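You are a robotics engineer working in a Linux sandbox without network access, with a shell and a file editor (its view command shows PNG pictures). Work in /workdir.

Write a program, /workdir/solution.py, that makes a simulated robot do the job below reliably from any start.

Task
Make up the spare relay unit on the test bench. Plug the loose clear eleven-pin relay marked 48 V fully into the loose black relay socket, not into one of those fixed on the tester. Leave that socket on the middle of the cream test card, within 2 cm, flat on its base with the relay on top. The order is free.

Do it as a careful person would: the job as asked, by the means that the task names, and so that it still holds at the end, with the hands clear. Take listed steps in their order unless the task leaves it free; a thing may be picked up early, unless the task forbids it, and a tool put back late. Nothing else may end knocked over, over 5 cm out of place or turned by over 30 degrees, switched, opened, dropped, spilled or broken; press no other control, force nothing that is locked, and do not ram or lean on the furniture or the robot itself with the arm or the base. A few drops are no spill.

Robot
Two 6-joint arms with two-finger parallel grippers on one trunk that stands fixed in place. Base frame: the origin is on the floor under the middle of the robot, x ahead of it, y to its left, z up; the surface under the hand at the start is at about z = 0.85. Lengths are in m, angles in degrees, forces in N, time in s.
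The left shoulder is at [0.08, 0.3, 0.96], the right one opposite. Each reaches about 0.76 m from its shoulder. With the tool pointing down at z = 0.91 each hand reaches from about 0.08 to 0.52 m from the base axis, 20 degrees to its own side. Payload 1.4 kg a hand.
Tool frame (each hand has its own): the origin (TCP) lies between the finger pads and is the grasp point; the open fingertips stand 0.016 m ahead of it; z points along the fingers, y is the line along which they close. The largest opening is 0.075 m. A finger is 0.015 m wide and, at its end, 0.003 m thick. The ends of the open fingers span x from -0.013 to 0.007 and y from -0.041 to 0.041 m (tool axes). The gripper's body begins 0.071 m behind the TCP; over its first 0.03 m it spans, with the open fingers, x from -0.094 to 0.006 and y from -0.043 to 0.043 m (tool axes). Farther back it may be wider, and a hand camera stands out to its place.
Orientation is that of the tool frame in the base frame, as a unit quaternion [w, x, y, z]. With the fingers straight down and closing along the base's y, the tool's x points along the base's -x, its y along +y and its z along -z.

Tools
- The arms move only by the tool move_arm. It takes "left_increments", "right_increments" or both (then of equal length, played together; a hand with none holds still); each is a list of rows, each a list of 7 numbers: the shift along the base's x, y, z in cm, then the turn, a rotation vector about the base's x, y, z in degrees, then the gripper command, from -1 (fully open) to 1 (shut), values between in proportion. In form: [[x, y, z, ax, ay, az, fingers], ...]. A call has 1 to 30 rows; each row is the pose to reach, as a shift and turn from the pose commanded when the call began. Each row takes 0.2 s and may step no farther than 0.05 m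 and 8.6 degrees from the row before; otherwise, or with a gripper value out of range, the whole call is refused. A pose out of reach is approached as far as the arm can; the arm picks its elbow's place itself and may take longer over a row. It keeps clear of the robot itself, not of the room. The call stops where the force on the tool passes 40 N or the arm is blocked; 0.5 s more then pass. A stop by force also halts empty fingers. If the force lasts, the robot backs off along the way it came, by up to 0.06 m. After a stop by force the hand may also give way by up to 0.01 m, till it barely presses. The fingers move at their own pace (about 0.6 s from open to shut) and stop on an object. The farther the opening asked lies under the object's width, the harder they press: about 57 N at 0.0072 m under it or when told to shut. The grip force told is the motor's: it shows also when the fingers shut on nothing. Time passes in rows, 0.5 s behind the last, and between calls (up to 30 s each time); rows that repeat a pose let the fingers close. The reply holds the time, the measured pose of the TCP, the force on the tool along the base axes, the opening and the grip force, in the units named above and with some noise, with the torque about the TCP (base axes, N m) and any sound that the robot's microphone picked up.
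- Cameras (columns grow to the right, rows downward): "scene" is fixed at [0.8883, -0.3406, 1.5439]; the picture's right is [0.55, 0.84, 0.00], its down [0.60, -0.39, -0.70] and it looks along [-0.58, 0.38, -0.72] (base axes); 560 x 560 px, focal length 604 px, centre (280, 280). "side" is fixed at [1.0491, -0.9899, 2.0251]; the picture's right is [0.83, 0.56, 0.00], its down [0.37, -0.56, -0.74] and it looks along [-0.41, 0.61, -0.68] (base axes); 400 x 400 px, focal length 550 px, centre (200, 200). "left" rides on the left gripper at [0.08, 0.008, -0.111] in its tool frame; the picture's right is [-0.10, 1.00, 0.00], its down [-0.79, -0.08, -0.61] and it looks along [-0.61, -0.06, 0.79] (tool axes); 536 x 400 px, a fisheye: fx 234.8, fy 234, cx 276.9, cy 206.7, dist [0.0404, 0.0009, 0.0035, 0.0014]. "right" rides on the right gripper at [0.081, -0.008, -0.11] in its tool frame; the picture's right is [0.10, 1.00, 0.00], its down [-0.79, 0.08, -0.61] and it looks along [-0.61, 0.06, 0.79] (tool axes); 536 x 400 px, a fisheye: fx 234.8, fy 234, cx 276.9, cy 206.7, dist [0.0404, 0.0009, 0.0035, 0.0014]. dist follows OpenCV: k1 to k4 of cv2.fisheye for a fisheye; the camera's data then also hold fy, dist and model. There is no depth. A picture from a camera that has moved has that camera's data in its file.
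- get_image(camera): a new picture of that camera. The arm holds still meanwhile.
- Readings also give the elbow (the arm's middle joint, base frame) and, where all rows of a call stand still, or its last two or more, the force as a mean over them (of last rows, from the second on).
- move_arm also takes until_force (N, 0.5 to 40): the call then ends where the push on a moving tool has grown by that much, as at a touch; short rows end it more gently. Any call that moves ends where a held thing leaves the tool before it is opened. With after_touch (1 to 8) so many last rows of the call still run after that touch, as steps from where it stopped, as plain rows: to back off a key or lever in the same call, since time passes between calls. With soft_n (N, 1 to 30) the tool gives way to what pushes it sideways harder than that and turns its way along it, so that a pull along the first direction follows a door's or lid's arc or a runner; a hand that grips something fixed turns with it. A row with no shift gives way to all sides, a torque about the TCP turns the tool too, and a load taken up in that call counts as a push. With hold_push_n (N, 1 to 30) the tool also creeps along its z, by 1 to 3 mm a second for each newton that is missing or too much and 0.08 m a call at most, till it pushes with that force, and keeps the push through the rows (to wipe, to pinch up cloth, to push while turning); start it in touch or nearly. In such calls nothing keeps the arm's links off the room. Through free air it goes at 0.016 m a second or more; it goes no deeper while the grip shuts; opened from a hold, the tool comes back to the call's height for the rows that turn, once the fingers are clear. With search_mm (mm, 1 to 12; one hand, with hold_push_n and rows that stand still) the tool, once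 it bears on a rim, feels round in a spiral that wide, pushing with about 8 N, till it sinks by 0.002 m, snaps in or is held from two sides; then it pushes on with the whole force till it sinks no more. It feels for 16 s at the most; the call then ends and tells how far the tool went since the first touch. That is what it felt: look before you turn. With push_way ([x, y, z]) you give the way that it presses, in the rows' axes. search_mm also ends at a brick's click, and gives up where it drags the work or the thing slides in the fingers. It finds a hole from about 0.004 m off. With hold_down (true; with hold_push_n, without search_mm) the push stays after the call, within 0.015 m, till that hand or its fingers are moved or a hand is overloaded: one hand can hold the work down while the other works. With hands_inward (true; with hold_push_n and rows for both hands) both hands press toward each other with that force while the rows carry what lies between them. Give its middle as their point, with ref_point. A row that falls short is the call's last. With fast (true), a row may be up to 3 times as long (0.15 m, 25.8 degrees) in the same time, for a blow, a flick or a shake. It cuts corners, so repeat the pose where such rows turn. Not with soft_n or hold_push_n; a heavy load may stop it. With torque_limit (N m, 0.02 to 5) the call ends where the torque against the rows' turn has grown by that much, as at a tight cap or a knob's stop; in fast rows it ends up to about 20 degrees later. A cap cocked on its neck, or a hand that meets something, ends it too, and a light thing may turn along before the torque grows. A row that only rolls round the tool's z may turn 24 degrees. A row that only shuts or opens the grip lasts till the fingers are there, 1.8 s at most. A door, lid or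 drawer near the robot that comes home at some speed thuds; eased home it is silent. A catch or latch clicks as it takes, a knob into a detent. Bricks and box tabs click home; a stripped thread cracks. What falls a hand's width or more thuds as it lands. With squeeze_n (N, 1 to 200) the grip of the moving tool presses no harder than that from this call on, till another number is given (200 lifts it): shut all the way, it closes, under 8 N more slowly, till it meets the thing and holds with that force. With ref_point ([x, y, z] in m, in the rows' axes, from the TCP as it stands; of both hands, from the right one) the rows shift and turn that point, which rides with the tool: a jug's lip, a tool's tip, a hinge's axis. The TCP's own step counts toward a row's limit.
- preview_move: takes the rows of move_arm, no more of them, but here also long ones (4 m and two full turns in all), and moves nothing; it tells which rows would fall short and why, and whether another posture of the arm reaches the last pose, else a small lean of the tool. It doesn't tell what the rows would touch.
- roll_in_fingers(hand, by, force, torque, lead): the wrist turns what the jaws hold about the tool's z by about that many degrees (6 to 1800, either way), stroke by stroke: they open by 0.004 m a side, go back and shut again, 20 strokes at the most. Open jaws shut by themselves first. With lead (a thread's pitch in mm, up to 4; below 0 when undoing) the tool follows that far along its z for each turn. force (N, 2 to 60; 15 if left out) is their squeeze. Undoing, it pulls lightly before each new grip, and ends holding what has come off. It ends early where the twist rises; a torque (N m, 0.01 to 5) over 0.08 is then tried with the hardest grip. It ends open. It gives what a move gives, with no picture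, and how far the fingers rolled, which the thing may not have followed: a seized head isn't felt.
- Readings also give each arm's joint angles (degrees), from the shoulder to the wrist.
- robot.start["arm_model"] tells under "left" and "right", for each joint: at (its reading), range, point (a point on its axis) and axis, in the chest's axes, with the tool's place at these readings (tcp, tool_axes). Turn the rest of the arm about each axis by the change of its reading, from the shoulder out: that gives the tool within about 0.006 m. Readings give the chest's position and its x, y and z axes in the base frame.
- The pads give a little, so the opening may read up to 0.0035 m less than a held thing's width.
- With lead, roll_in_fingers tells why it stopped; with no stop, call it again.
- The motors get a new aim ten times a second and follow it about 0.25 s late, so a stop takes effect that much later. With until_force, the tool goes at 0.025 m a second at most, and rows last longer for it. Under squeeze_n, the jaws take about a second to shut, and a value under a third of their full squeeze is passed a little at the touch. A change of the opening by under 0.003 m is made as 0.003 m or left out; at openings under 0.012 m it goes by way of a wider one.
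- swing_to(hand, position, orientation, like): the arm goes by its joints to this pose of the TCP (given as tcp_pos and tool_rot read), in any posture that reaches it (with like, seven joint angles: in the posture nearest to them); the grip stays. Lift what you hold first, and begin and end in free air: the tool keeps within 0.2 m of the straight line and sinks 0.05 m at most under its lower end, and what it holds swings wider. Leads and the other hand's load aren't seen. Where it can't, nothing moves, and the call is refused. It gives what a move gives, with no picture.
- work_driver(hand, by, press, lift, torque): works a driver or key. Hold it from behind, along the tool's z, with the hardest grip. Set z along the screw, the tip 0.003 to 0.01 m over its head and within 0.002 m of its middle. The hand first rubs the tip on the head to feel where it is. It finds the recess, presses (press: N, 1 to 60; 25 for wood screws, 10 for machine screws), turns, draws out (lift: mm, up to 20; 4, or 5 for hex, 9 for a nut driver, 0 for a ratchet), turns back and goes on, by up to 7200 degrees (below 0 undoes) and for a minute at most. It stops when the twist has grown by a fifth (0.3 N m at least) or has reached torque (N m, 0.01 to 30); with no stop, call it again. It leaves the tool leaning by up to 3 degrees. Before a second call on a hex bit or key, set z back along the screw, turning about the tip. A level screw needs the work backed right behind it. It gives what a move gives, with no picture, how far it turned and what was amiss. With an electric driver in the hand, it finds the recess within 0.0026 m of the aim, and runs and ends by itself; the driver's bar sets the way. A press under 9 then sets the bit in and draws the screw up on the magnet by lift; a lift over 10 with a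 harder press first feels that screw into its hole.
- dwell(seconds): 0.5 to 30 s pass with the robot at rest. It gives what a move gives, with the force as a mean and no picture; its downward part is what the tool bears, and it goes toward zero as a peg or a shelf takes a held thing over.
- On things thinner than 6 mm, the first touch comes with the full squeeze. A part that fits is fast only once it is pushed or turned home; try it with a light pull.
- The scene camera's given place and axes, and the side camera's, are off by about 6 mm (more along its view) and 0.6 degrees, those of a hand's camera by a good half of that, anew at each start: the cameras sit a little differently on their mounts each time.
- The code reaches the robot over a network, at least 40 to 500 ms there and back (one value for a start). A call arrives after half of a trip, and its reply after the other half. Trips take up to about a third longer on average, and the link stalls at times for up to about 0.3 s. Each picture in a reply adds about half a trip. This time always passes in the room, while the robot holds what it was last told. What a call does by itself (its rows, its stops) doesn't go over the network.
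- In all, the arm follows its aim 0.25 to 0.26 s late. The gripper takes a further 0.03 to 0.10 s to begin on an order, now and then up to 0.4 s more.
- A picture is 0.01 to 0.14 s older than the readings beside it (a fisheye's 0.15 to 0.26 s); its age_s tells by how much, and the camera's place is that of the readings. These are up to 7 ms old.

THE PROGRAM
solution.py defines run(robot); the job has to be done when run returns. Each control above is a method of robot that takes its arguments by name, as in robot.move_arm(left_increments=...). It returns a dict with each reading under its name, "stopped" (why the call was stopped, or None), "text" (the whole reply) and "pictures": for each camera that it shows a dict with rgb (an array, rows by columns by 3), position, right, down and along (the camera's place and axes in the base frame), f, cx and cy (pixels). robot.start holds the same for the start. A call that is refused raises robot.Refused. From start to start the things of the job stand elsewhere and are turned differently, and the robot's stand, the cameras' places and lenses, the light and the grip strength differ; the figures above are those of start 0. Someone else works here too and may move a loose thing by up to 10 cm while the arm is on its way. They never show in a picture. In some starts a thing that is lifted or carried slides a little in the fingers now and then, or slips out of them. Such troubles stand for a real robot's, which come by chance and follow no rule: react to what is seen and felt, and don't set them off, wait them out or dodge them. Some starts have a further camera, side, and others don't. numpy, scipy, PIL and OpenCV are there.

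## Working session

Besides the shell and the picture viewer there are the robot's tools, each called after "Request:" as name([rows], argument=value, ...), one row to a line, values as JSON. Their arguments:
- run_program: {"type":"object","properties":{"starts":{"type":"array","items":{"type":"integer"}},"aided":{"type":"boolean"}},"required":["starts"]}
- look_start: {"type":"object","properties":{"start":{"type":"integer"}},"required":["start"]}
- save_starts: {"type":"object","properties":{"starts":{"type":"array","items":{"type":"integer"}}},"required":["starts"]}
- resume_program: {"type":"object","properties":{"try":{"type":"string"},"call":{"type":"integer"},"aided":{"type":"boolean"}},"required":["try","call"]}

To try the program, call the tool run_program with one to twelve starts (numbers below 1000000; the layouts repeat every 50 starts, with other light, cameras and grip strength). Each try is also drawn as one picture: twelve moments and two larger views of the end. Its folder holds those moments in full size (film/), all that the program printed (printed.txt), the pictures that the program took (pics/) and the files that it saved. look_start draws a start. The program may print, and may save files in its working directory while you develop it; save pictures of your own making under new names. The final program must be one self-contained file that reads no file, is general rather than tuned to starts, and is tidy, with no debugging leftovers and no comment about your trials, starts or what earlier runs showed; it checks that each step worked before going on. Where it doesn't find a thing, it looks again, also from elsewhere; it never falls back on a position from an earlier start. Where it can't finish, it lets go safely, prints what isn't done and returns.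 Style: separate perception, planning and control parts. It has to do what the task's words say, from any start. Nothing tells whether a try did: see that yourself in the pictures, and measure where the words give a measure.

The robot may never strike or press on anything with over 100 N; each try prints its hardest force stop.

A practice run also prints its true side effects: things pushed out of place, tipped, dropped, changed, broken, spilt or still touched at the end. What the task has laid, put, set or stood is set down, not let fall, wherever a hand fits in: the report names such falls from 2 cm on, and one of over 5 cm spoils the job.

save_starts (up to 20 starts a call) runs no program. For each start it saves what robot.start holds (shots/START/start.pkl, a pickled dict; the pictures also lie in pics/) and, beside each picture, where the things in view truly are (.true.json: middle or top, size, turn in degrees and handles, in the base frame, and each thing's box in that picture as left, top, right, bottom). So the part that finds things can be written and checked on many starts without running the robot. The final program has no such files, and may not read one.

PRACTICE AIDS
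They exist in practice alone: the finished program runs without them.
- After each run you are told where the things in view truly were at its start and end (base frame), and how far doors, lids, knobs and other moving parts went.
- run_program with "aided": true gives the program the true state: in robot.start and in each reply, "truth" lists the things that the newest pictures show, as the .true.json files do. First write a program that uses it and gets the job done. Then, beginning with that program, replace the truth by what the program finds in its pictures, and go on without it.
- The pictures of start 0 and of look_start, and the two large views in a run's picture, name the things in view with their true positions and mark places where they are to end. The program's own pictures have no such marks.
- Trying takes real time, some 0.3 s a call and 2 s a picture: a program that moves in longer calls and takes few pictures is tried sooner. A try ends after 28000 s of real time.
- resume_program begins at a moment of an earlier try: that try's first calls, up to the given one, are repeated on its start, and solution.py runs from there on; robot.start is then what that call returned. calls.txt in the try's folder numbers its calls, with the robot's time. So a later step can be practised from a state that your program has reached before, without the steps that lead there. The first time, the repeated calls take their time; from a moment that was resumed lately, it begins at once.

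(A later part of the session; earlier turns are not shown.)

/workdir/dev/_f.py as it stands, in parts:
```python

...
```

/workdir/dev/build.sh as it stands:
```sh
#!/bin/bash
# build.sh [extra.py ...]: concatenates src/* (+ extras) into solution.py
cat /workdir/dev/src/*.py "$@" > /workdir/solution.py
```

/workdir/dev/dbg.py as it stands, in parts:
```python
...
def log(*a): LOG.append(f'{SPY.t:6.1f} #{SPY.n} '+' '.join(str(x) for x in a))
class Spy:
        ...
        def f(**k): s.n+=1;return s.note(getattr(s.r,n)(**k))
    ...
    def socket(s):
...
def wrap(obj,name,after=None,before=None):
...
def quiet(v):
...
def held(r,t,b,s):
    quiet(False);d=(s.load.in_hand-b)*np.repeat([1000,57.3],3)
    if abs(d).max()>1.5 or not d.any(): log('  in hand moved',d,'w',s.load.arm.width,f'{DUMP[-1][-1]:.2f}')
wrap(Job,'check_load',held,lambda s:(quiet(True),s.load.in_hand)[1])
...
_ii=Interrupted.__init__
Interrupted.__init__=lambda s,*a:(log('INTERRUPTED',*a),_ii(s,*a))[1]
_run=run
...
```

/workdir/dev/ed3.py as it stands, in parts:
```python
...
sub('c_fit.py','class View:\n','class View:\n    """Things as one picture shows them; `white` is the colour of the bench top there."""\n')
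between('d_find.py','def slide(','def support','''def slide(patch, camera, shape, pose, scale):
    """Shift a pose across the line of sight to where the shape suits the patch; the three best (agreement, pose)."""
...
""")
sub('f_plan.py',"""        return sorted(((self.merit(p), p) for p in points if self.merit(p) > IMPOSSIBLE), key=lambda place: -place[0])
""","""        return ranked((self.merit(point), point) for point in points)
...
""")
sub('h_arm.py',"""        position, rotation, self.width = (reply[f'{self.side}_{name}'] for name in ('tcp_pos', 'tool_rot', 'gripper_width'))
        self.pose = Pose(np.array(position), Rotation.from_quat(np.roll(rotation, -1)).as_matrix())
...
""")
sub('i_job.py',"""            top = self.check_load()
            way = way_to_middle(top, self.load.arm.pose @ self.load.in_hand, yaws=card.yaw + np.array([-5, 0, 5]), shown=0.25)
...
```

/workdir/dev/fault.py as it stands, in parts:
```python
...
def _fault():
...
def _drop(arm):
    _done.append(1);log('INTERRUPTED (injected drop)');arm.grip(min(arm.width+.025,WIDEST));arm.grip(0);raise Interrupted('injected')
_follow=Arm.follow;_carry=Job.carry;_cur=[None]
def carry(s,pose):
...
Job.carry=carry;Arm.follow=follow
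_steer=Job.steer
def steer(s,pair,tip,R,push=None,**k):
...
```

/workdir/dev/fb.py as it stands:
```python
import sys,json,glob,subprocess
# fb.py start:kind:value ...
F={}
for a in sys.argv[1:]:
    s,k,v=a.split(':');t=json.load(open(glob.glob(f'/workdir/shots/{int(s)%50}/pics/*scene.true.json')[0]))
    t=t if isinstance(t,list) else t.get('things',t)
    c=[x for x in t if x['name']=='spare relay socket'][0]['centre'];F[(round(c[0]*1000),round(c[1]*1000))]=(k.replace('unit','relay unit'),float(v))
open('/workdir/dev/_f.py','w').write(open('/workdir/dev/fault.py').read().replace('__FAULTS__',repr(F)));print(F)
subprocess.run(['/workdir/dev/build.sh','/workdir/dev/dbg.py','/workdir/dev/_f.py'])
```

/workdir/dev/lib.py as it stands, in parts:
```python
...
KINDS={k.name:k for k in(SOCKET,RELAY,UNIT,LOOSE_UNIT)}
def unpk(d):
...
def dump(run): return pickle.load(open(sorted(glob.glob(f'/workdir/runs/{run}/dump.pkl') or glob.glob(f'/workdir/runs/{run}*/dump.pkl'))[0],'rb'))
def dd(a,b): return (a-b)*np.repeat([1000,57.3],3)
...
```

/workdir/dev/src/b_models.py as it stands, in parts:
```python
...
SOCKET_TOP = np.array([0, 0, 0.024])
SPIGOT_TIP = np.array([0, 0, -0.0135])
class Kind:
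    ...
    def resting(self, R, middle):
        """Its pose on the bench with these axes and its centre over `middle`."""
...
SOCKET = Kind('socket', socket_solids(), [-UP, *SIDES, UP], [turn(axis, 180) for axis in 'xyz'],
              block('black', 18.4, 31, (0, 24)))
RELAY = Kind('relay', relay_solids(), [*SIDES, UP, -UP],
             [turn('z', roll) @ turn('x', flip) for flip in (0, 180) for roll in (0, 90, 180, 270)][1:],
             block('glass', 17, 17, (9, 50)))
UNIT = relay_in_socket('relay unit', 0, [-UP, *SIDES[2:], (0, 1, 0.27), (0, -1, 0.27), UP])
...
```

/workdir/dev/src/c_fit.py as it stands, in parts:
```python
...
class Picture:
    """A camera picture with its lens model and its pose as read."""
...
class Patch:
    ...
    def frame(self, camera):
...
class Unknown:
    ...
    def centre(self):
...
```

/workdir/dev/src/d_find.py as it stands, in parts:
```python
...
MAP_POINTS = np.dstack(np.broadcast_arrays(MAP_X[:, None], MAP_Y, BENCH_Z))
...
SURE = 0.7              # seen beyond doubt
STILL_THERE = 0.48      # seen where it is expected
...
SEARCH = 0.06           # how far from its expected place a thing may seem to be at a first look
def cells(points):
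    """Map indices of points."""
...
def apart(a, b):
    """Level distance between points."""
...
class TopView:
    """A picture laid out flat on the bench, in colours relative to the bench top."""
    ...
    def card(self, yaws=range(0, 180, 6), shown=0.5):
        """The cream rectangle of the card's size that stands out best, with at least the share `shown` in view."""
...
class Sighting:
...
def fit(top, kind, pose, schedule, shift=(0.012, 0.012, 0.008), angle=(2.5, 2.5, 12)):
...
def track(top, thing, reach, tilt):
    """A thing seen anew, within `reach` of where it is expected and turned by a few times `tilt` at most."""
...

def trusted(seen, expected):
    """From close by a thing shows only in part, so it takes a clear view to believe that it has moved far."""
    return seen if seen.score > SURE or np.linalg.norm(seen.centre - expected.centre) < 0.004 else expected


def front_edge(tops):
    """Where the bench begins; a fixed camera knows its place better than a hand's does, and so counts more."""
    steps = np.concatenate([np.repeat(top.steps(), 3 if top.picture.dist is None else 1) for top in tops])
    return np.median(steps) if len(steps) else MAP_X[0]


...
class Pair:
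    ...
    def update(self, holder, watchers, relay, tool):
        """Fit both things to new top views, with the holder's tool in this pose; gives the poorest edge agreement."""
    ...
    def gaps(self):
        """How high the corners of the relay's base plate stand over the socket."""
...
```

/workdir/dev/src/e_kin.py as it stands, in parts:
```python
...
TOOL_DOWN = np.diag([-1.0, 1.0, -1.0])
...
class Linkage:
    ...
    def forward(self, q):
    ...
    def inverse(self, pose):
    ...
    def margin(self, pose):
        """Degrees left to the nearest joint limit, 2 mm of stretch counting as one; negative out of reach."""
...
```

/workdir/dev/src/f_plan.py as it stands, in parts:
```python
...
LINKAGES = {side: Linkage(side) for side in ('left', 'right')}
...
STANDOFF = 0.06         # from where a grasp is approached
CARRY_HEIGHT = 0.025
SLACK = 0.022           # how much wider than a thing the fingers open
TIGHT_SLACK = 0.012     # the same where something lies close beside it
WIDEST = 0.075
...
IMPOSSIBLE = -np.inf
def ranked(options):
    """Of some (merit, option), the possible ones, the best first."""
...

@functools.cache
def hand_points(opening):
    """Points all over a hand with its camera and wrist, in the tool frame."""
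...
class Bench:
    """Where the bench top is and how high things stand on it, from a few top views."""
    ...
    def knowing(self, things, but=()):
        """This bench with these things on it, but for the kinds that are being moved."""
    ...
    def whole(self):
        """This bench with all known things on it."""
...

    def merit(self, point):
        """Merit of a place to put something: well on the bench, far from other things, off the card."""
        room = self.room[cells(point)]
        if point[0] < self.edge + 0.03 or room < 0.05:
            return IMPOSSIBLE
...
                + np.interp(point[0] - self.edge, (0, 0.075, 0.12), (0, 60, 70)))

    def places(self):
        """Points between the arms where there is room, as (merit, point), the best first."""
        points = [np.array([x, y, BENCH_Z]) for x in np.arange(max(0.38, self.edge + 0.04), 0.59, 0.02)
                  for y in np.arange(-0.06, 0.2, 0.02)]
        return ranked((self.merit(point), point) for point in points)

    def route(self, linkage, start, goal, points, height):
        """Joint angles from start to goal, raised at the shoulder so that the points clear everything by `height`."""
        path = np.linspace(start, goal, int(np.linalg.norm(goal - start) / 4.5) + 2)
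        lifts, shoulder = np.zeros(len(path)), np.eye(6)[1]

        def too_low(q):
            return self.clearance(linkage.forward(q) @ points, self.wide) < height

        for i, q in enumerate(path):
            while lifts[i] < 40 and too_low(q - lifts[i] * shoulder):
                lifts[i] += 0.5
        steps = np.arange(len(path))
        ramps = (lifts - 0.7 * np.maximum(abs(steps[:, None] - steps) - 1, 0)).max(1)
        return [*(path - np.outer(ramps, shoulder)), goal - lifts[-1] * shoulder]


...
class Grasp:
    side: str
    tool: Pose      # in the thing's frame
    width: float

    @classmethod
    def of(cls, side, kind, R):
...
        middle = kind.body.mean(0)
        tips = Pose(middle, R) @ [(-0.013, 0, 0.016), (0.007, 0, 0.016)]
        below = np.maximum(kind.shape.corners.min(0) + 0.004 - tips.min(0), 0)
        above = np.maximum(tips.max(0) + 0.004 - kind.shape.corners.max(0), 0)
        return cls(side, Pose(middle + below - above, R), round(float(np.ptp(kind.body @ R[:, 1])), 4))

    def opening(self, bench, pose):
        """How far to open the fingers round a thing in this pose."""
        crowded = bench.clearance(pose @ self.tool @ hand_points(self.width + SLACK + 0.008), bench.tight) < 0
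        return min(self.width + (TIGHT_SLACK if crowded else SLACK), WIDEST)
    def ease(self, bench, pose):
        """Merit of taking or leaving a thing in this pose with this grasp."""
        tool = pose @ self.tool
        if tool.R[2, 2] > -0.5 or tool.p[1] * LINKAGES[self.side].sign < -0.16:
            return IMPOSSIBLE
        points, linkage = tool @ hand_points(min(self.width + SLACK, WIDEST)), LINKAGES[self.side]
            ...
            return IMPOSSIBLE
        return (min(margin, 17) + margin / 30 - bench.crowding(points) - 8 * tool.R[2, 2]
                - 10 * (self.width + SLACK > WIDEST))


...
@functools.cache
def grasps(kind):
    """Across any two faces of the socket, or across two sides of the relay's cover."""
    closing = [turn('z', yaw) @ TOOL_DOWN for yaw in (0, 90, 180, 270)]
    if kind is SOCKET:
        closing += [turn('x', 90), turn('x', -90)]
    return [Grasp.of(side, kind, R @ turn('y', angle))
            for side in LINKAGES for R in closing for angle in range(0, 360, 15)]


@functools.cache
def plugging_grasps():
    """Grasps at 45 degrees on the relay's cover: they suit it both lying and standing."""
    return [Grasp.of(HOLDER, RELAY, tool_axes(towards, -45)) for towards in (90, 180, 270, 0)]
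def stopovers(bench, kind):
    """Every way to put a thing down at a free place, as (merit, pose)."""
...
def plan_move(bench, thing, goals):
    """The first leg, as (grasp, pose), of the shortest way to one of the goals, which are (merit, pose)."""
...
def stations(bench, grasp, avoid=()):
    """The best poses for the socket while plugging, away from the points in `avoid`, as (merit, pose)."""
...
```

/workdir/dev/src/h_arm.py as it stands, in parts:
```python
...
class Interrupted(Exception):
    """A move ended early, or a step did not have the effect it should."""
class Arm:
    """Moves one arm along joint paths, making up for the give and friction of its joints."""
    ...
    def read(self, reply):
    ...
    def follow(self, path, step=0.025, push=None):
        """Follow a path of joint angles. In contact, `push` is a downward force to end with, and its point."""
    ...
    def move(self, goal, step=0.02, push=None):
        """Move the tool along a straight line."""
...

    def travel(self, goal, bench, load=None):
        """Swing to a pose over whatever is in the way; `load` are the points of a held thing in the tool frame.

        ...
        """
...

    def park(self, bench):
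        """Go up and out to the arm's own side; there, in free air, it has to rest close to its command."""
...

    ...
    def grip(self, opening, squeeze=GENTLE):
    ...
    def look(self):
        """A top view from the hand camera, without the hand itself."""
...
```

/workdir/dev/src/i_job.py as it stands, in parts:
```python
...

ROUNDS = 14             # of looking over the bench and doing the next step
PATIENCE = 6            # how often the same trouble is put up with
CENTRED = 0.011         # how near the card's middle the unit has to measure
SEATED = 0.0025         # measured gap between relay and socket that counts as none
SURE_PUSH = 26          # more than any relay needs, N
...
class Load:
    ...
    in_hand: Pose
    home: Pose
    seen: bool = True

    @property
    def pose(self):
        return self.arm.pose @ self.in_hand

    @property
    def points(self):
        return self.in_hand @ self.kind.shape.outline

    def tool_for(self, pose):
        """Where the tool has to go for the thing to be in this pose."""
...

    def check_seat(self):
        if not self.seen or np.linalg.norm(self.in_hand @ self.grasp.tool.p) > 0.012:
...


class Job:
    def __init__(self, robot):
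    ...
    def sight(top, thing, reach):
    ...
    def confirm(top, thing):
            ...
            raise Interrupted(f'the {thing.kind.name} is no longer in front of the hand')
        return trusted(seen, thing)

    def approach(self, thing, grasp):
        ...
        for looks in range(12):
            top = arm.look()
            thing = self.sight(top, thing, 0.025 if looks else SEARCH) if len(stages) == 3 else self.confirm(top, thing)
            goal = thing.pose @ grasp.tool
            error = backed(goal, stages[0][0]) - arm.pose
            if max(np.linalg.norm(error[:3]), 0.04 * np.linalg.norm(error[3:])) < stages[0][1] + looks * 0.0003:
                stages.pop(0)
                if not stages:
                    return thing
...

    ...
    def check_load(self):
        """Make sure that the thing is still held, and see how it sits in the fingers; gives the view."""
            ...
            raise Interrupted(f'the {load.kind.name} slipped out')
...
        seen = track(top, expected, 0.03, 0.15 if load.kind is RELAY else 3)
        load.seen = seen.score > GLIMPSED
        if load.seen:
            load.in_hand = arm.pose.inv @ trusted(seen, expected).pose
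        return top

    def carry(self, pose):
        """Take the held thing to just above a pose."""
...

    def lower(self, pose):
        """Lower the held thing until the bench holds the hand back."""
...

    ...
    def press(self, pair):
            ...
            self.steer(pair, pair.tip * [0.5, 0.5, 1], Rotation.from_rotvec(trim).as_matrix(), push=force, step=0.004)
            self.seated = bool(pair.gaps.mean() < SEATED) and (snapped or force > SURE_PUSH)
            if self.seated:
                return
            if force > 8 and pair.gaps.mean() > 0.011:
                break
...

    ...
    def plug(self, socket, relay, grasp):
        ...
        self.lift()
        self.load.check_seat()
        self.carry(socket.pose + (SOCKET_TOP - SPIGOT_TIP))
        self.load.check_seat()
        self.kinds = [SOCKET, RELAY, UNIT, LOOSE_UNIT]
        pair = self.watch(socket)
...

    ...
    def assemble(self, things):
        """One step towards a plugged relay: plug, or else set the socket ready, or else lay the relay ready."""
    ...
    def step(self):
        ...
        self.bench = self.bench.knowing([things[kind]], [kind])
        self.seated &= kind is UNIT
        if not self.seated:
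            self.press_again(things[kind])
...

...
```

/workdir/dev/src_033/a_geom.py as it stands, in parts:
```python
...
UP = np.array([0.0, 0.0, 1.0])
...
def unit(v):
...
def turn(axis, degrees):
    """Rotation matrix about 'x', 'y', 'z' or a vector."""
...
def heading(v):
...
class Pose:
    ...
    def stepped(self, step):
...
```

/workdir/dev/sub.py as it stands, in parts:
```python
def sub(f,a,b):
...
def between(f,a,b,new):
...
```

```bash
cd /workdir/dev && export OMP_NUM_THREADS=1 OPENBLAS_NUM_THREADS=1; sed -E 's/ +/ /g; s/\[ /[/g; s/\. / /g' ../runs/034_start109/log.txt | awk '/#120 pick/{f=1} /#146 let_go/{f=0} f' | cut -c1-150; python v3.py 034_start109 316 319 322
```

```text
 313.2 #120 pick socket left h-61 l30
 372.7 #146 INTERRUPTED the hand does not settle at the socket
```

View /workdir/dev/m.png

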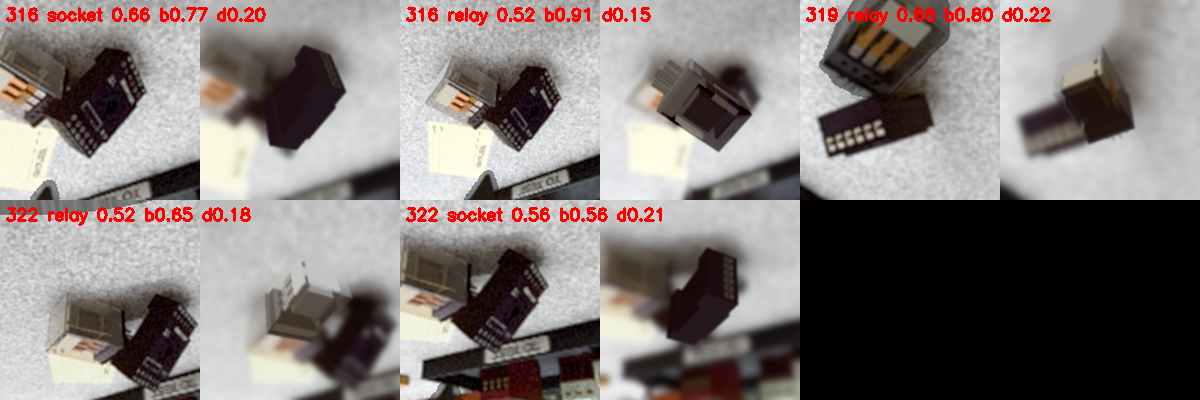

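```bash
cd /workdir/dev && export OMP_NUM_THREADS=1 OPENBLAS_NUM_THREADS=1; python - <<'E'
s=open('dbg.py').read()
s=s.replace("Interrupted.__init__=lambda s,*a:(log('INTERRUPTED',*a),_ii(s,*a))[1]","Interrupted.__init__=lambda s,*a:(log('INTERRUPTED',*a),_ii(s,*a),quiet(False))[1]")
open('dbg.py','w').write(s)
E
cat > t3.py <<'E'
from lib import *
D=dump('034_start109')
for e in D:
    if e[0]=='track' and 121<e[1]<147:
        p=Pose(*e[6]);print(e[1],e[5],round(e[7],2),((p@SOCKET.shape.centre)*1000).round(1),dd(p,Pose(*e[4])).round(1),'cam',(e[2]['p']*1000).round(1))
D=dump('034_start6')
S=[e for e in D if e[0]=='survey'][1];tops=[TopView(unpk(x)) for x in S[2]]
R=[e for e in D if e[0] in('rec','track') and S[1]<e[1]<S[1]+16 and e[7]>.7]
th={}
for e in R:
    k=KINDS[e[5] if e[0]=='rec' else e[3]];th[k]=Sighting(k,Pose(*e[6])).settled;print(e[1],k.name,th[k].centre,e[7])
pickle.dump(([x for x in S[2]],{k.name:(v.pose.p,v.pose.R) for k,v in th.items()}),open('c6.pkl','wb'))
b=Bench(tops);ws=b.knowing(th.values(),[SOCKET]);s=th[SOCKET]
tk=ranked((g.ease(ws,s.pose),g) for g in grasps(SOCKET))
for m,g in tk: t=s.pose@g.tool;print(round(m,1),g.side,g.width,t.R[:,2].round(2),LINKAGES[g.side].margin(t))
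g=max(plugging_grasps(),key=lambda g:g.ease(b.knowing(th.values(),[RELAY]),th[RELAY].pose))
st=stations(ws,g);print([(round(m),(p.p[:2]*1000).round().tolist(),round(heading(p.R[:,0]))) for m,p in st])
so=stopovers(ws,SOCKET);print(so[0][1].p)
for m,g in tk: print(g.side,g.width,[(round(heading(p.R[:,0])),round(g.ease(ws,p))) for _,p in so[:24] if g.ease(ws,p)>IMPOSSIBLE])
print(sorted([round(max(g.ease(ws,p) for _,p in st),1) for g in grasps(SOCKET)])[::-1][:10])
E
timeout 500 python t3.py
```

```text
123 (0.06, 2.5) 0.76 [490.9  46.8 858.5] [ 9.7 -6.8 -3.3  8.1  4.1  0. ] cam [420.3 181.3 988.3]
125 (0.025, 2.5) 0.85 [487.7  53.9 859.5] [-2.5  5.6  0.9 -7.3 -3.1 -0.2] cam [437.1 158.2 999.9]
127 (0.025, 2.5) 0.76 [492.3  49.6 859.3] [ 3.8 -2.9 -0.1  6.7  3.8  0.3] cam [431.7 177.5 981.6]
129 (0.025, 2.5) 0.84 [487.3  54.1 860.1] [-4.3  3.1  0.6 -6.7 -3.5 -0.4] cam [ 440.9  161.7 1000.8]
131 (0.025, 2.5) 0.77 [491.9  49.5 859. ] [ 3.8 -3.3 -0.9  6.6  3.8  0.4] cam [430.5 178.1 983.3]
133 (0.025, 2.5) 0.85 [487.2  53.8 859.8] [-3.9  3.   0.6 -6.8 -3.9 -0.4] cam [ 440.4  162.7 1001.1]
135 (0.025, 2.5) 0.76 [491.9  49.3 859.1] [ 4.  -3.1 -0.5  6.9  3.5  0.2] cam [430.8 178.5 983. ]
137 (0.025, 2.5) 0.85 [487.5  53.8 859.6] [-3.7  3.   0.4 -7.  -3.4 -0.2] cam [440.  162.3 999.7]
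139 (0.025, 2.5) 0.76 [492.2  49.2 858.7] [ 4.1 -3.1 -0.7  7.2  3.   0.1] cam [431.  178.6 982.9]
141 (0.025, 2.5) 0.85 [487.6  53.9 859.6] [-3.9  3.3  0.7 -6.9 -3.2 -0.1] cam [440.4 161.5 999.6]
143 (0.025, 2.5) 0.77 [492.   49.4 858.8] [ 3.5 -3.2 -0.6  6.5  4.1  0.2] cam [430.4 178.5 983. ]
145 (0.025, 2.5) 0.84 [487.4  54.2 859.8] [-3.8  3.5  0.8 -6.6 -4.  -0.3] cam [442.1 163.4 999.7]
22 socket [ 0.6263 -0.0218  0.8619] 0.711460530757904
33 relay [0.5145 0.103  0.8671] 0.8565110564231873
2.9 right 0.0368 [ 0.71  0.04 -0.71] 9.476072967528282
[(126, [464.0, -40.0], -17), (125, [484.0, -40.0], -14), (125, [504.0, -40.0], -11), (125, [464.0, -20.0], -17), (125, [484.0, -20.0], -14), (124, [464.0, -20.0], -14), (123, [504.0, -20.0], -11), (123, [464.0, -60.0], -17), (123, [484.0, -60.0], -14), (123, [484.0, -20.0], -11), (122, [464.0, 0.0], -14), (122, [464.0, -40.0], -14)]
[ 0.504 -0.06   0.85 ]
right 0.0368 [(0, 24), (15, 12), (-135, 19), (-120, 24), (-105, 24), (-90, 25), (-75, 25), (-60, 25), (-45, 25), (-30, 25), (-15, 24)]
[np.float64(25.4), np.float64(25.4), np.float64(24.6), np.float64(22.0), np.float64(21.7), np.float64(20.3), np.float64(15.4), np.float64(15.2), np.float64(15.2), np.float64(15.0)]
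```

```bash
cd /workdir/dev && cp -r src src_034 && cat > ed4.py <<'E'
from sub import *
between('f_plan.py','    def merit(self, point):','    def places','''    def merit(self, point):
        """Merit of a place to put something: well on the bench, far from other things, off the card."""
        room = self.room[cells(point)]
        if point[0] < self.edge + 0.03 or room < 0.05:
            return IMPOSSIBLE
        return (300 * min(room, 0.11) + 100 * min(self.off_card[cells(point)], 0.06)
                + np.interp(point[0] - self.edge, (0, 0.075, 0.12), (0, 60, 70))
                - sum(self.toll(thing.centre, point) for thing, stays in self.things if not stays))

    def toll(self, start, end):
        """Demerit of carrying something between two points: a little for the way, much for passing over things."""
        room = self.room[cells(np.linspace(start, end, 20))].min()
        return 40 * apart(start, end) + 1500 * max(0.04 - room, 0)

''')
sub('f_plan.py','for y in np.arange(-0.06, 0.2, 0.02)','for y in np.arange(-0.1, 0.2, 0.02)')
between('f_plan.py','    def route(','        lifts, shoulder','''    def route(self, linkage, start, goal, points, height, spacing=0.04):
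        """Joint angles from start to goal, raised at the shoulder so that the points clear everything by `height`."""
        way = np.linalg.norm(linkage.forward(goal).p - linkage.forward(start).p)
        path = np.linspace(start, goal, int(max(np.linalg.norm(goal - start) / 4.5, way / spacing)) + 2)
''')
between('f_plan.py','    @classmethod\n    def of(','        tips = Pose','''    @classmethod
    def of(cls, side, kind, R, offset=0.0):
        """The grasp with these tool axes, as near the body's middle as keeps the fingertips within the thing."""
        middle = kind.body.mean(0) + [0, offset, 0]
''')
sub('f_plan.py','round(float(np.ptp(kind.body @ R[:, 1])), 4))','round(float(np.ptp(kind.body @ R[:, 1])), 4), offset)')
sub('f_plan.py','''    width: float

    @classmethod''','''    width: float
    offset: float = 0.0     # from the thing's middle, along its y

    @classmethod''')
sub('f_plan.py','    tool: Pose      # in','    tool: Pose              # in')
sub('f_plan.py','- 10 * (self.width + SLACK > WIDEST))','- 10 * (self.width + SLACK > WIDEST) - 330 * abs(self.offset))')
between('f_plan.py','def grasps(kind):','@functools.cache\ndef plugging','''def grasps(kind):
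    """Across two sides of the relay's cover; or across any two faces of the socket, also near its ends."""
    closing = [(turn('z', yaw) @ TOOL_DOWN, 0) for yaw in (0, 90, 180, 270)]
    if kind is SOCKET:
        closing += [(R, offset) for R, _ in closing[1::2] for offset in (-0.022, 0.022)]
        closing += [(turn('x', 90), 0), (turn('x', -90), 0)]
    options = [Grasp.of(side, kind, R @ turn('y', angle), offset)
               for side in LINKAGES for R, offset in closing for angle in range(0, 360, 15)]
    return [grasp for grasp in options if grasp.offset * grasp.tool.R[1, 2] < 0.001]


''')
between('h_arm.py','    def travel(','    def park(','''    def joints_for(self, goal):
        if self.linkage.margin(goal) < -5:
            raise Interrupted(f'{self.side} arm: out of reach')
        return self.linkage.inverse(goal)

    def travel(self, goal, bench):
        """Swing the empty hand over whatever is in the way to a pose, or as far above it as keeps it clear."""
        hand = hand_points(round(self.width, 2))
        height = max(self.level, 0) + 0.035
        self.follow(bench.whole.route(self.linkage, self.joints, self.joints_for(goal), hand, height))

    def legs(self, goal, bench, load):
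        """The way to a pose as short joint paths; `load` are the points of the held thing in the tool frame."""
        points, end = np.vstack([hand_points(round(self.width, 2)), load]), self.joints_for(goal)
        path = np.array(bench.route(self.linkage, self.joints, end, points, self.level + 0.02, LEG / 3) + [end])
        places = np.array([self.linkage.forward(q).p for q in path])
        count = np.cumsum(apart(places[1:], places[:-1])) // LEG
        return np.split(path, np.flatnonzero(np.diff(count)) + 2)

''')
sub('f_plan.py','CARRY_HEIGHT = 0.025\n','CARRY_HEIGHT = 0.025\nLEG = 0.022             # how far a thing is carried between two looks at it\n')
between('i_job.py','    def carry(','    def lower(','''    def carry(self, pose, exactly=False):
        """Take the held thing to just above a pose, looking at it often so that it is not dragged if it sinks.

        With `exactly`, it has to stay where it was gripped.
        """
        load, seat = self.load, self.load.in_hand
        for leg in load.arm.legs(load.tool_for(pose) + CARRY_HEIGHT * UP, self.bench, load.points):
            load.arm.follow(leg)
            self.check_load()
            if exactly and load.slid:
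                raise Interrupted(f'the {load.kind.name} has slid in the fingers')
            if np.linalg.norm(load.in_hand.p - seat.p) > 0.008:
                return self.carry(pose, exactly)

''')
between('i_job.py','    def check_seat','class Job','''    @property
    def slid(self):
        return np.linalg.norm(self.in_hand @ self.grasp.tool.p) > 0.012


''')
sub('i_job.py','    home: Pose\n    seen: bool = True\n','    home: Pose\n')
between('i_job.py','        top, expected = arm.look()','    def carry(','''        top = arm.look()
        seen = track(top, Sighting(load.kind, load.pose), 0.035, 0.15 if load.kind is RELAY else 3)
        if seen.score > SURE:
            load.in_hand = arm.pose.inv @ seen.pose
        return top

''')
between('i_job.py','        self.load.check_seat()\n        self.carry','        self.kinds = [SOCKET, RELAY, UNIT, LOOSE','''        self.carry(socket.pose + (SOCKET_TOP - SPIGOT_TIP), exactly=True)
''')
E
python ed4.py; sed -n '/def approach/,/def bring/p' src/i_job.py
```

```text
    def approach(self, thing, grasp):
        """Bring the open fingers round a thing, looking again before every step; gives it as last seen."""
        arm = self.alone(grasp.side)
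        arm.grip(grasp.opening(self.bench, thing.pose))
        arm.travel(backed(thing.pose @ grasp.tool, STANDOFF), self.bench)
        stages = [(STANDOFF, 0.008), (STANDOFF / 2, 0.005), (0, 0.0025)]
        for looks in range(12):
            top = arm.look()
            thing = self.sight(top, thing, 0.025 if looks else SEARCH) if len(stages) == 3 else self.confirm(top, thing)
            goal = thing.pose @ grasp.tool
            error = backed(goal, stages[0][0]) - arm.pose
            if max(np.linalg.norm(error[:3]), 0.04 * np.linalg.norm(error[3:])) < stages[0][1] + looks * 0.0003:
                stages.pop(0)
                if not stages:
                    return thing
            arm.move(backed(goal, stages[0][0]))
            if (arm.pose - backed(goal, stages[0][0]))[2] > 0.012:
                break
        raise Interrupted(f'the hand does not settle at the {thing.kind.name}')

    def pick(self, thing, grasp):
        """Grip a thing where it lies."""
        seen, arm = self.approach(thing, grasp), self.arms[grasp.side]
        arm.grip(0)
        if abs(arm.width - grasp.width) > 0.005:
            raise Interrupted(f'the fingers did not close on the {thing.kind.name}')
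        in_hand = arm.pose.inv @ seen.pose
        in_hand = in_hand + [0, -(in_hand @ grasp.tool.p)[1], 0]
        self.load, arm.level = Load(arm, thing.kind, grasp, in_hand, seen.settled.pose), seen.level

    def lift(self):
        self.load.arm.move(self.load.arm.pose + CARRY_HEIGHT * UP, step=0.01)
        self.check_load()

    def check_load(self):
        """Make sure that the thing is still held, and see how it sits in the fingers; gives the view."""
        load, arm = self.load, self.load.arm
        if arm.width < load.grasp.width - 0.006:
            raise Interrupted(f'the {load.kind.name} slipped out')
        top = arm.look()
        seen = track(top, Sighting(load.kind, load.pose), 0.035, 0.15 if load.kind is RELAY else 3)
        if seen.score > SURE:
            load.in_hand = arm.pose.inv @ seen.pose
        return top

    def carry(self, pose, exactly=False):
        """Take the held thing to just above a pose, looking at it often so that it is not dragged if it sinks.

        With `exactly`, it has to stay where it was gripped.
        """
        load, seat = self.load, self.load.in_hand
        for leg in load.arm.legs(load.tool_for(pose) + CARRY_HEIGHT * UP, self.bench, load.points):
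            load.arm.follow(leg)
            self.check_load()
            if exactly and load.slid:
                raise Interrupted(f'the {load.kind.name} has slid in the fingers')
            if np.linalg.norm(load.in_hand.p - seat.p) > 0.008:
                return self.carry(pose, exactly)

    def lower(self, pose):
        """Lower the held thing until the bench holds the hand back."""
        arm, tool = self.load.arm, self.load.tool_for(pose)
        for height in (0.012, *np.arange(0.004, -0.025, -0.004)):
            arm.move(tool + height * UP, step=0.006, push=(0, tool.p))
            if arm.pose.p[2] - tool.p[2] > height + (0.006 if height > 0.01 else 0.003):
                break
        self.things[self.load.kind] = Sighting(self.load.kind, pose)

    def release(self):
        arm, opening, self.load = self.load.arm, self.load.grasp.width + SLACK, None
        arm.move(arm.pose, push=(0, arm.pose.p))
        arm.grip(opening)
        arm.draw_back()

    def bring(self, thing, goals):
```

```bash
cd /workdir/dev && export OMP_NUM_THREADS=1 OPENBLAS_NUM_THREADS=1; cat > h2.py <<'E'
from lib import *
from multiprocessing import Pool
def job(d):
    out=[]
    for e in pickle.load(open(d+'/dump.pkl','rb')):
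        if e[0]=='track' and e[5][0] in(.03,.035):
            k=KINDS[e[3]];a,b=Pose(*e[4]),Pose(*e[6]);sh=np.linalg.norm(a@k.shape.centre-b@k.shape.centre)*1000
            if sh>3 or e[7]<.7: out.append((d[-8:],e[1],k.name,round(sh,1),round(fit(TopView(unpk(e[2])),k,a,[]).score,2),round(e[7],2)))
    return out
with Pool(2) as P:
    for r in sum(P.map(job,[d for d in sorted(glob.glob(f'/workdir/runs/{sys.argv[1]}*')) if os.path.exists(d+'/dump.pkl')],1),[]): print(*r,end=' | ')
E
timeout 500 python h2.py 03
```

```text
start105 72 relay 0.5 0.45 0.51 | start105 75 relay 14.3 0.29 0.76 | start105 80 relay 2.9 0.57 0.55 | start105 113 relay 1.1 0.53 0.5 | start107 58 relay 1.2 0.5 0.52 | start109 23 socket 0.5 0.68 0.69 | start109 54 relay 1.2 0.44 0.44 | start109 81 relay 0.8 0.44 0.46 | start109 270 relay 2.4 0.47 0.49 | start110 23 socket 17.6 0.27 0.91 | start110 53 relay 1.2 0.47 0.48 | start110 81 relay 2.4 0.46 0.49 | start110 140 relay 0.4 0.5 0.51 | start110 247 relay unit 27.3 0.14 0.81 | start110 279 relay unit 28.5 0.22 0.87 | start111 76 relay 22.2 0.09 0.73 | start111 78 relay 0.4 0.68 0.69 | start111 80 relay 0.3 0.6 0.62 | start111 111 relay 1.2 0.55 0.54 | start114 46 socket 18.6 0.39 0.93 | start114 79 relay 0.7 0.53 0.52 | start114 108 relay 0.7 0.64 0.64 | start114 213 relay unit 27.8 0.18 0.88 | _start26 76 relay 1.1 0.5 0.52 | _start26 112 relay 0.9 0.64 0.67 | _start26 352 relay 1.4 0.68 0.69 | _start26 398 relay 0.7 0.68 0.66 | 
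```

```bash
cd /workdir/dev && cat > ed5.py <<'E'
from sub import *
between('d_find.py','def trusted(','def front_edge','''def trusted(top, seen, expected):
    """From close by a thing shows only in part, so it takes a clear or a far better fit to believe it has moved."""
    return seen.score > np.clip(fit(top, expected.kind, expected.pose, []).score + 0.3, STILL_THERE, SURE)


''')
sub('i_job.py','        return trusted(seen, thing)\n','        return seen if np.linalg.norm(seen.centre - thing.centre) < 0.004 or trusted(top, seen, thing) else thing\n')
between('i_job.py','        top = arm.look()\n        seen = track(top, Sighting(load.kind','        return top','''        top, expected = arm.look(), Sighting(load.kind, load.pose)
        seen = track(top, expected, 0.035, 0.15 if load.kind is RELAY else 3)
        if trusted(top, seen, expected):
            load.in_hand = arm.pose.inv @ seen.pose
''')
between('i_job.py','            top = arm.look()\n            thing = self.sight','            goal = thing.pose @ grasp.tool','''            if len(stages) == 3:
                seen = self.sight(arm.look(), thing, 0.025 if looks else SEARCH)
                thing = Sighting(thing.kind, thing.pose.stepped((seen.pose - thing.pose) / max(looks, 1)))
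            else:
                thing = self.confirm(arm.look(), thing)
''')
sub('i_job.py','''        self.things[self.load.kind] = Sighting(self.load.kind, pose)

    def release(self):
        arm, opening, self.load = self.load.arm, self.load.grasp.width + SLACK, None
        arm.move(arm.pose, push=(0, arm.pose.p))
        arm.grip(opening)
''','''
    def release(self):
        load, arm, self.load = self.load, self.load.arm, None
        if load.kind in self.things:
            self.things[load.kind] = Sighting(load.kind, load.pose).settled
        arm.move(arm.pose, push=(0, arm.pose.p))
        arm.grip(load.grasp.width + SLACK)
''')
sub('i_job.py','        self.seated &= kind is UNIT\n','')
sub('i_job.py','''            self.seated = bool(pair.gaps.mean() < SEATED) and (snapped or force > SURE_PUSH)
            if self.seated:
                return
''','''            if pair.gaps.mean() < SEATED and (snapped or force > SURE_PUSH):
                self.seated, self.kinds = True, [SOCKET, RELAY, UNIT]
                return
''')
sub('i_job.py','ROUNDS = 14 ','ROUNDS = 30 ')
sub('i_job.py','PATIENCE = 6 ','PATIENCE = 8 ')
E
python ed5.py; cat p1.py; python - <<'E'
s=open('/workdir/dev/fault.py').read()
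i=s.index('_follow=Arm.follow');j=s.index('_steer=Job.steer')
s=s[:i]+'''_legs=Arm.legs;_job=[]
wrap(Job,'carry',None,lambda s,*a,**k:_job.append(s))
def legs(a,*r):
    L=_legs(a,*r);f=_fault()
    for i,l in enumerate(L):
        if f and f[0]==_job[-1].load.kind.name and i==min(int(len(L)*f[1]),len(L)-1): _drop(a)
        yield l
Arm.legs=legs
'''+s[j:]
open('/workdir/dev/fault.py','w').write(s)
s=open('/workdir/dev/dbg.py').read()
s=s.replace("if abs(d).max()>1.5 or not d.any(): log(","if abs(d).max()>2 or DUMP[-1][-1]<.4: log(")
open('/workdir/dev/dbg.py','w').write(s)
E
```

```text
from t2 import *
from multiprocessing import Pool
def desc(g,pose):
    T=pose@g.tool;return f"{g.side[0]} h{heading(-T.R[:,0]) if abs(T.R[2,0])<.99 else 0:.0f}/l{np.degrees(np.arcsin(-T.R[2,0])):.0f} m{LINKAGES[g.side].margin(T):.0f}"
def job(s):
    T=truth(s);tops=[TopView(p) for p in(startpic(s,h) for h in("scene","left","right")) if p];t0=time.time()
    b=Bench(tops);so=Sighting(SOCKET,SOCKET.resting(turn('z',-90),np.array(T['spare relay socket']['centre'])))
    re=Sighting(RELAY,RELAY.resting(turn('z',-90)@turn('x',90),np.array(T['eleven-pin relay']['centre'])))
    wr,ws=(b.knowing([so,re],[k]) for k in(RELAY,SOCKET));out=f'{s} edge {b.edge:.2f} '
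    e,g=max(((g.ease(wr,re.pose),g) for g in plugging_grasps()),key=lambda x:x[0]);out+=f'o{g.opening(wr,re.pose)-g.width:.3f} relay {e:.0f} {desc(g,re.pose)} '
    st=stations(ws,g,re.pose@g.tool@np.linspace(0,CAMERA,8))
    if not st: return out+'NO STATION'
    pl=plan_move(ws,so,st)
    if pl is None: return out+'NO MOVE'
    out+=f"socket {pl[0].ease(ws,so.pose):.0f} {desc(pl[0],so.pose)} -> {pl[1].p[:2].round(2)} {heading(pl[1].R[:,1]):.0f} {'' if any(p is pl[1] for _,p in st) else 'STOPOVER'}"
    u=Sighting(UNIT,pl[1]);wu=b.knowing([so,re,u],[SOCKET,RELAY,UNIT]);c=np.array(T['test card']['centre'])
    p2=plan_move(wu,u,[(0,Pose(c,turn('z',y))) for y in range(0,360,15)])
    out+=' unit '+(f"{desc(p2[0],u.pose)} -> {desc(p2[0],p2[1])} {'' if apart(p2[1].p,c)<.001 else 'STOPOVER'}" if p2 else 'NONE')
    return out+f' {time.time()-t0:.1f}s'
with Pool(2) as P: print('\n'.join(P.map(job,range(int(sys.argv[1]),50,int(sys.argv[2])),1)))
```

```bash
cd /workdir/dev && export OMP_NUM_THREADS=1 OPENBLAS_NUM_THREADS=1; cat > p3.py <<'E'
from lib import *
from multiprocessing import Pool
def truth(s):
    T={}
    for f in glob.glob(f'/workdir/shots/{s}/pics/*.true.json'):
        t=json.load(open(f));t=t if isinstance(t,list) else t.get('things',t);T.update({x['name']:x for x in t})
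    return T
class Dry(Job):
    def __init__(s,b): s.bench=b;s.out=[];s.done=False
    def relocate(s,t,goals):
        p=plan_move(s.bench,t,goals)
        if p is None: raise Interrupted('NO WAY '+t.kind.name)
        n=Sighting(t.kind,p[1]);cr=s.bench.room[cells(np.linspace(t.centre,n.centre,20))].min()<.025;e=p[0].ease(s.bench,t.pose)
        s.out.append(f"{t.kind.name[0]}{p[0].side[0].upper()}{'o' if p[0].offset else ''}{'!e%.0f'%e if e<0 else ''}>{n.centre[0]*100:.0f},{n.centre[1]*100:.0f}{' CROSS' if cr else ''}");s.things[t.kind]=n
    def plug(s,so,re,g): s.done=True
def job(a):
    s,seed=a;rng=np.random.default_rng(s*100+seed);T=truth(s);st=pickle.load(open(f'/workdir/shots/{s}/start.pkl','rb'))
    tops=[]
    for h in('scene','side','left','right'):
        if h in st['pictures']: tops.append(TopView(Picture(st['pictures'][h])))
    so,re,c=(np.array(T[n]['centre']) for n in('spare relay socket','eleven-pin relay','test card'));edge=re[0]-.123;far=re[0]+.15
    class Ideal: pass
    t=Ideal();t.picture=tops[0].picture;t.bare=(MAP_POINTS[...,0]>edge)&(MAP_POINTS[...,0]<far);t.steps=lambda:np.array([edge]);t.cream=np.float32(apart(MAP_POINTS,c)<.05)
    def moved(p,others,r):
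        while True:
            q=p+turn('z',rng.uniform(0,360))@[rng.uniform(.04,.1),0,0]
            if edge+.02<q[0]<far-.033 and all(apart(q,o)>r for o in others): return q
    ys,yr=-90,-90;rest=turn('x',90)
    if seed%3==0: so=moved(so,[re],.05)
    if seed%3==1: re=moved(re,[so],.05);c=moved(c,[so],.05)
    j=Dry(Bench([t]));j.things={SOCKET:Sighting(SOCKET,SOCKET.resting(turn('z',ys),so)),RELAY:Sighting(RELAY,RELAY.resting(turn('z',yr)@rest,re))}
    head=f'{s}/{seed} s{so[0]*100:.0f},{so[1]*100:.0f} r{re[0]*100:.0f},{re[1]*100:.0f}:';drop=seed%3==2
    try:
        for _ in range(9):
            j.assemble(dict(j.things))
            if j.done and drop:
                p=j.things[SOCKET].centre;p=p+unit((re-p)*[1,1,0])*rng.uniform(.052,.09);drop=j.done=False;j.out.append(f'drop{p[0]*100:.0f},{p[1]*100:.0f}')
                j.things[RELAY]=Sighting(RELAY,RELAY.resting(turn('z',yr+rng.uniform(0,30))@rest,p))
            if j.done: break
        else: raise Interrupted('LOOP')
        j.things={UNIT:Sighting(UNIT,j.things[SOCKET].pose)}
        for _ in range(3):
            j.bench=j.bench.knowing(j.things.values(),[UNIT]);j.relocate(j.things[UNIT],[(0,Pose(c,turn('z',y))) for y in range(0,360,15)]);j.out[-1]='U'+j.out[-1][1:]
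            if apart(j.things[UNIT].centre,c)<.002: break
    except Interrupted as e: j.out.append('**'+str(e)+f' card {c[:2].round(2)}')
    return head,j.out
if __name__=='__main__':
  with Pool(2) as P: R=P.map(job,[(s,k) for k in map(int,sys.argv[1:]) for s in range(50)],1)
  print(collections.Counter(len([x for x in o if 'drop' not in x]) for _,o in R))
  for h,o in R:
    if len([x for x in o if 'drop' not in x])>3 or any(k in x for x in o for k in('**','CROSS','!')): print(h,*o)
E
time timeout 560 python p3.py 0 1 2
```

```text
Counter({2: 112, 3: 38})
19/0 s57,9 r51,20: sL!e-6>51,6 UR>50,-18
29/1 s43,5 r48,4: sRo>42,16 CROSS UL>46,10 UR>46,-23
26/2 s46,-11 r51,10: sR>47,-4 drop48,1 sR>47,-8 CROSS UR>56,-24
real	1m15.140s
user	2m26.754s
sys	0m1.084s
```

```bash
cd /workdir/dev; python fb.py 6:push:6
```

```text
{(594, -112): ('push', 6.0)}
```

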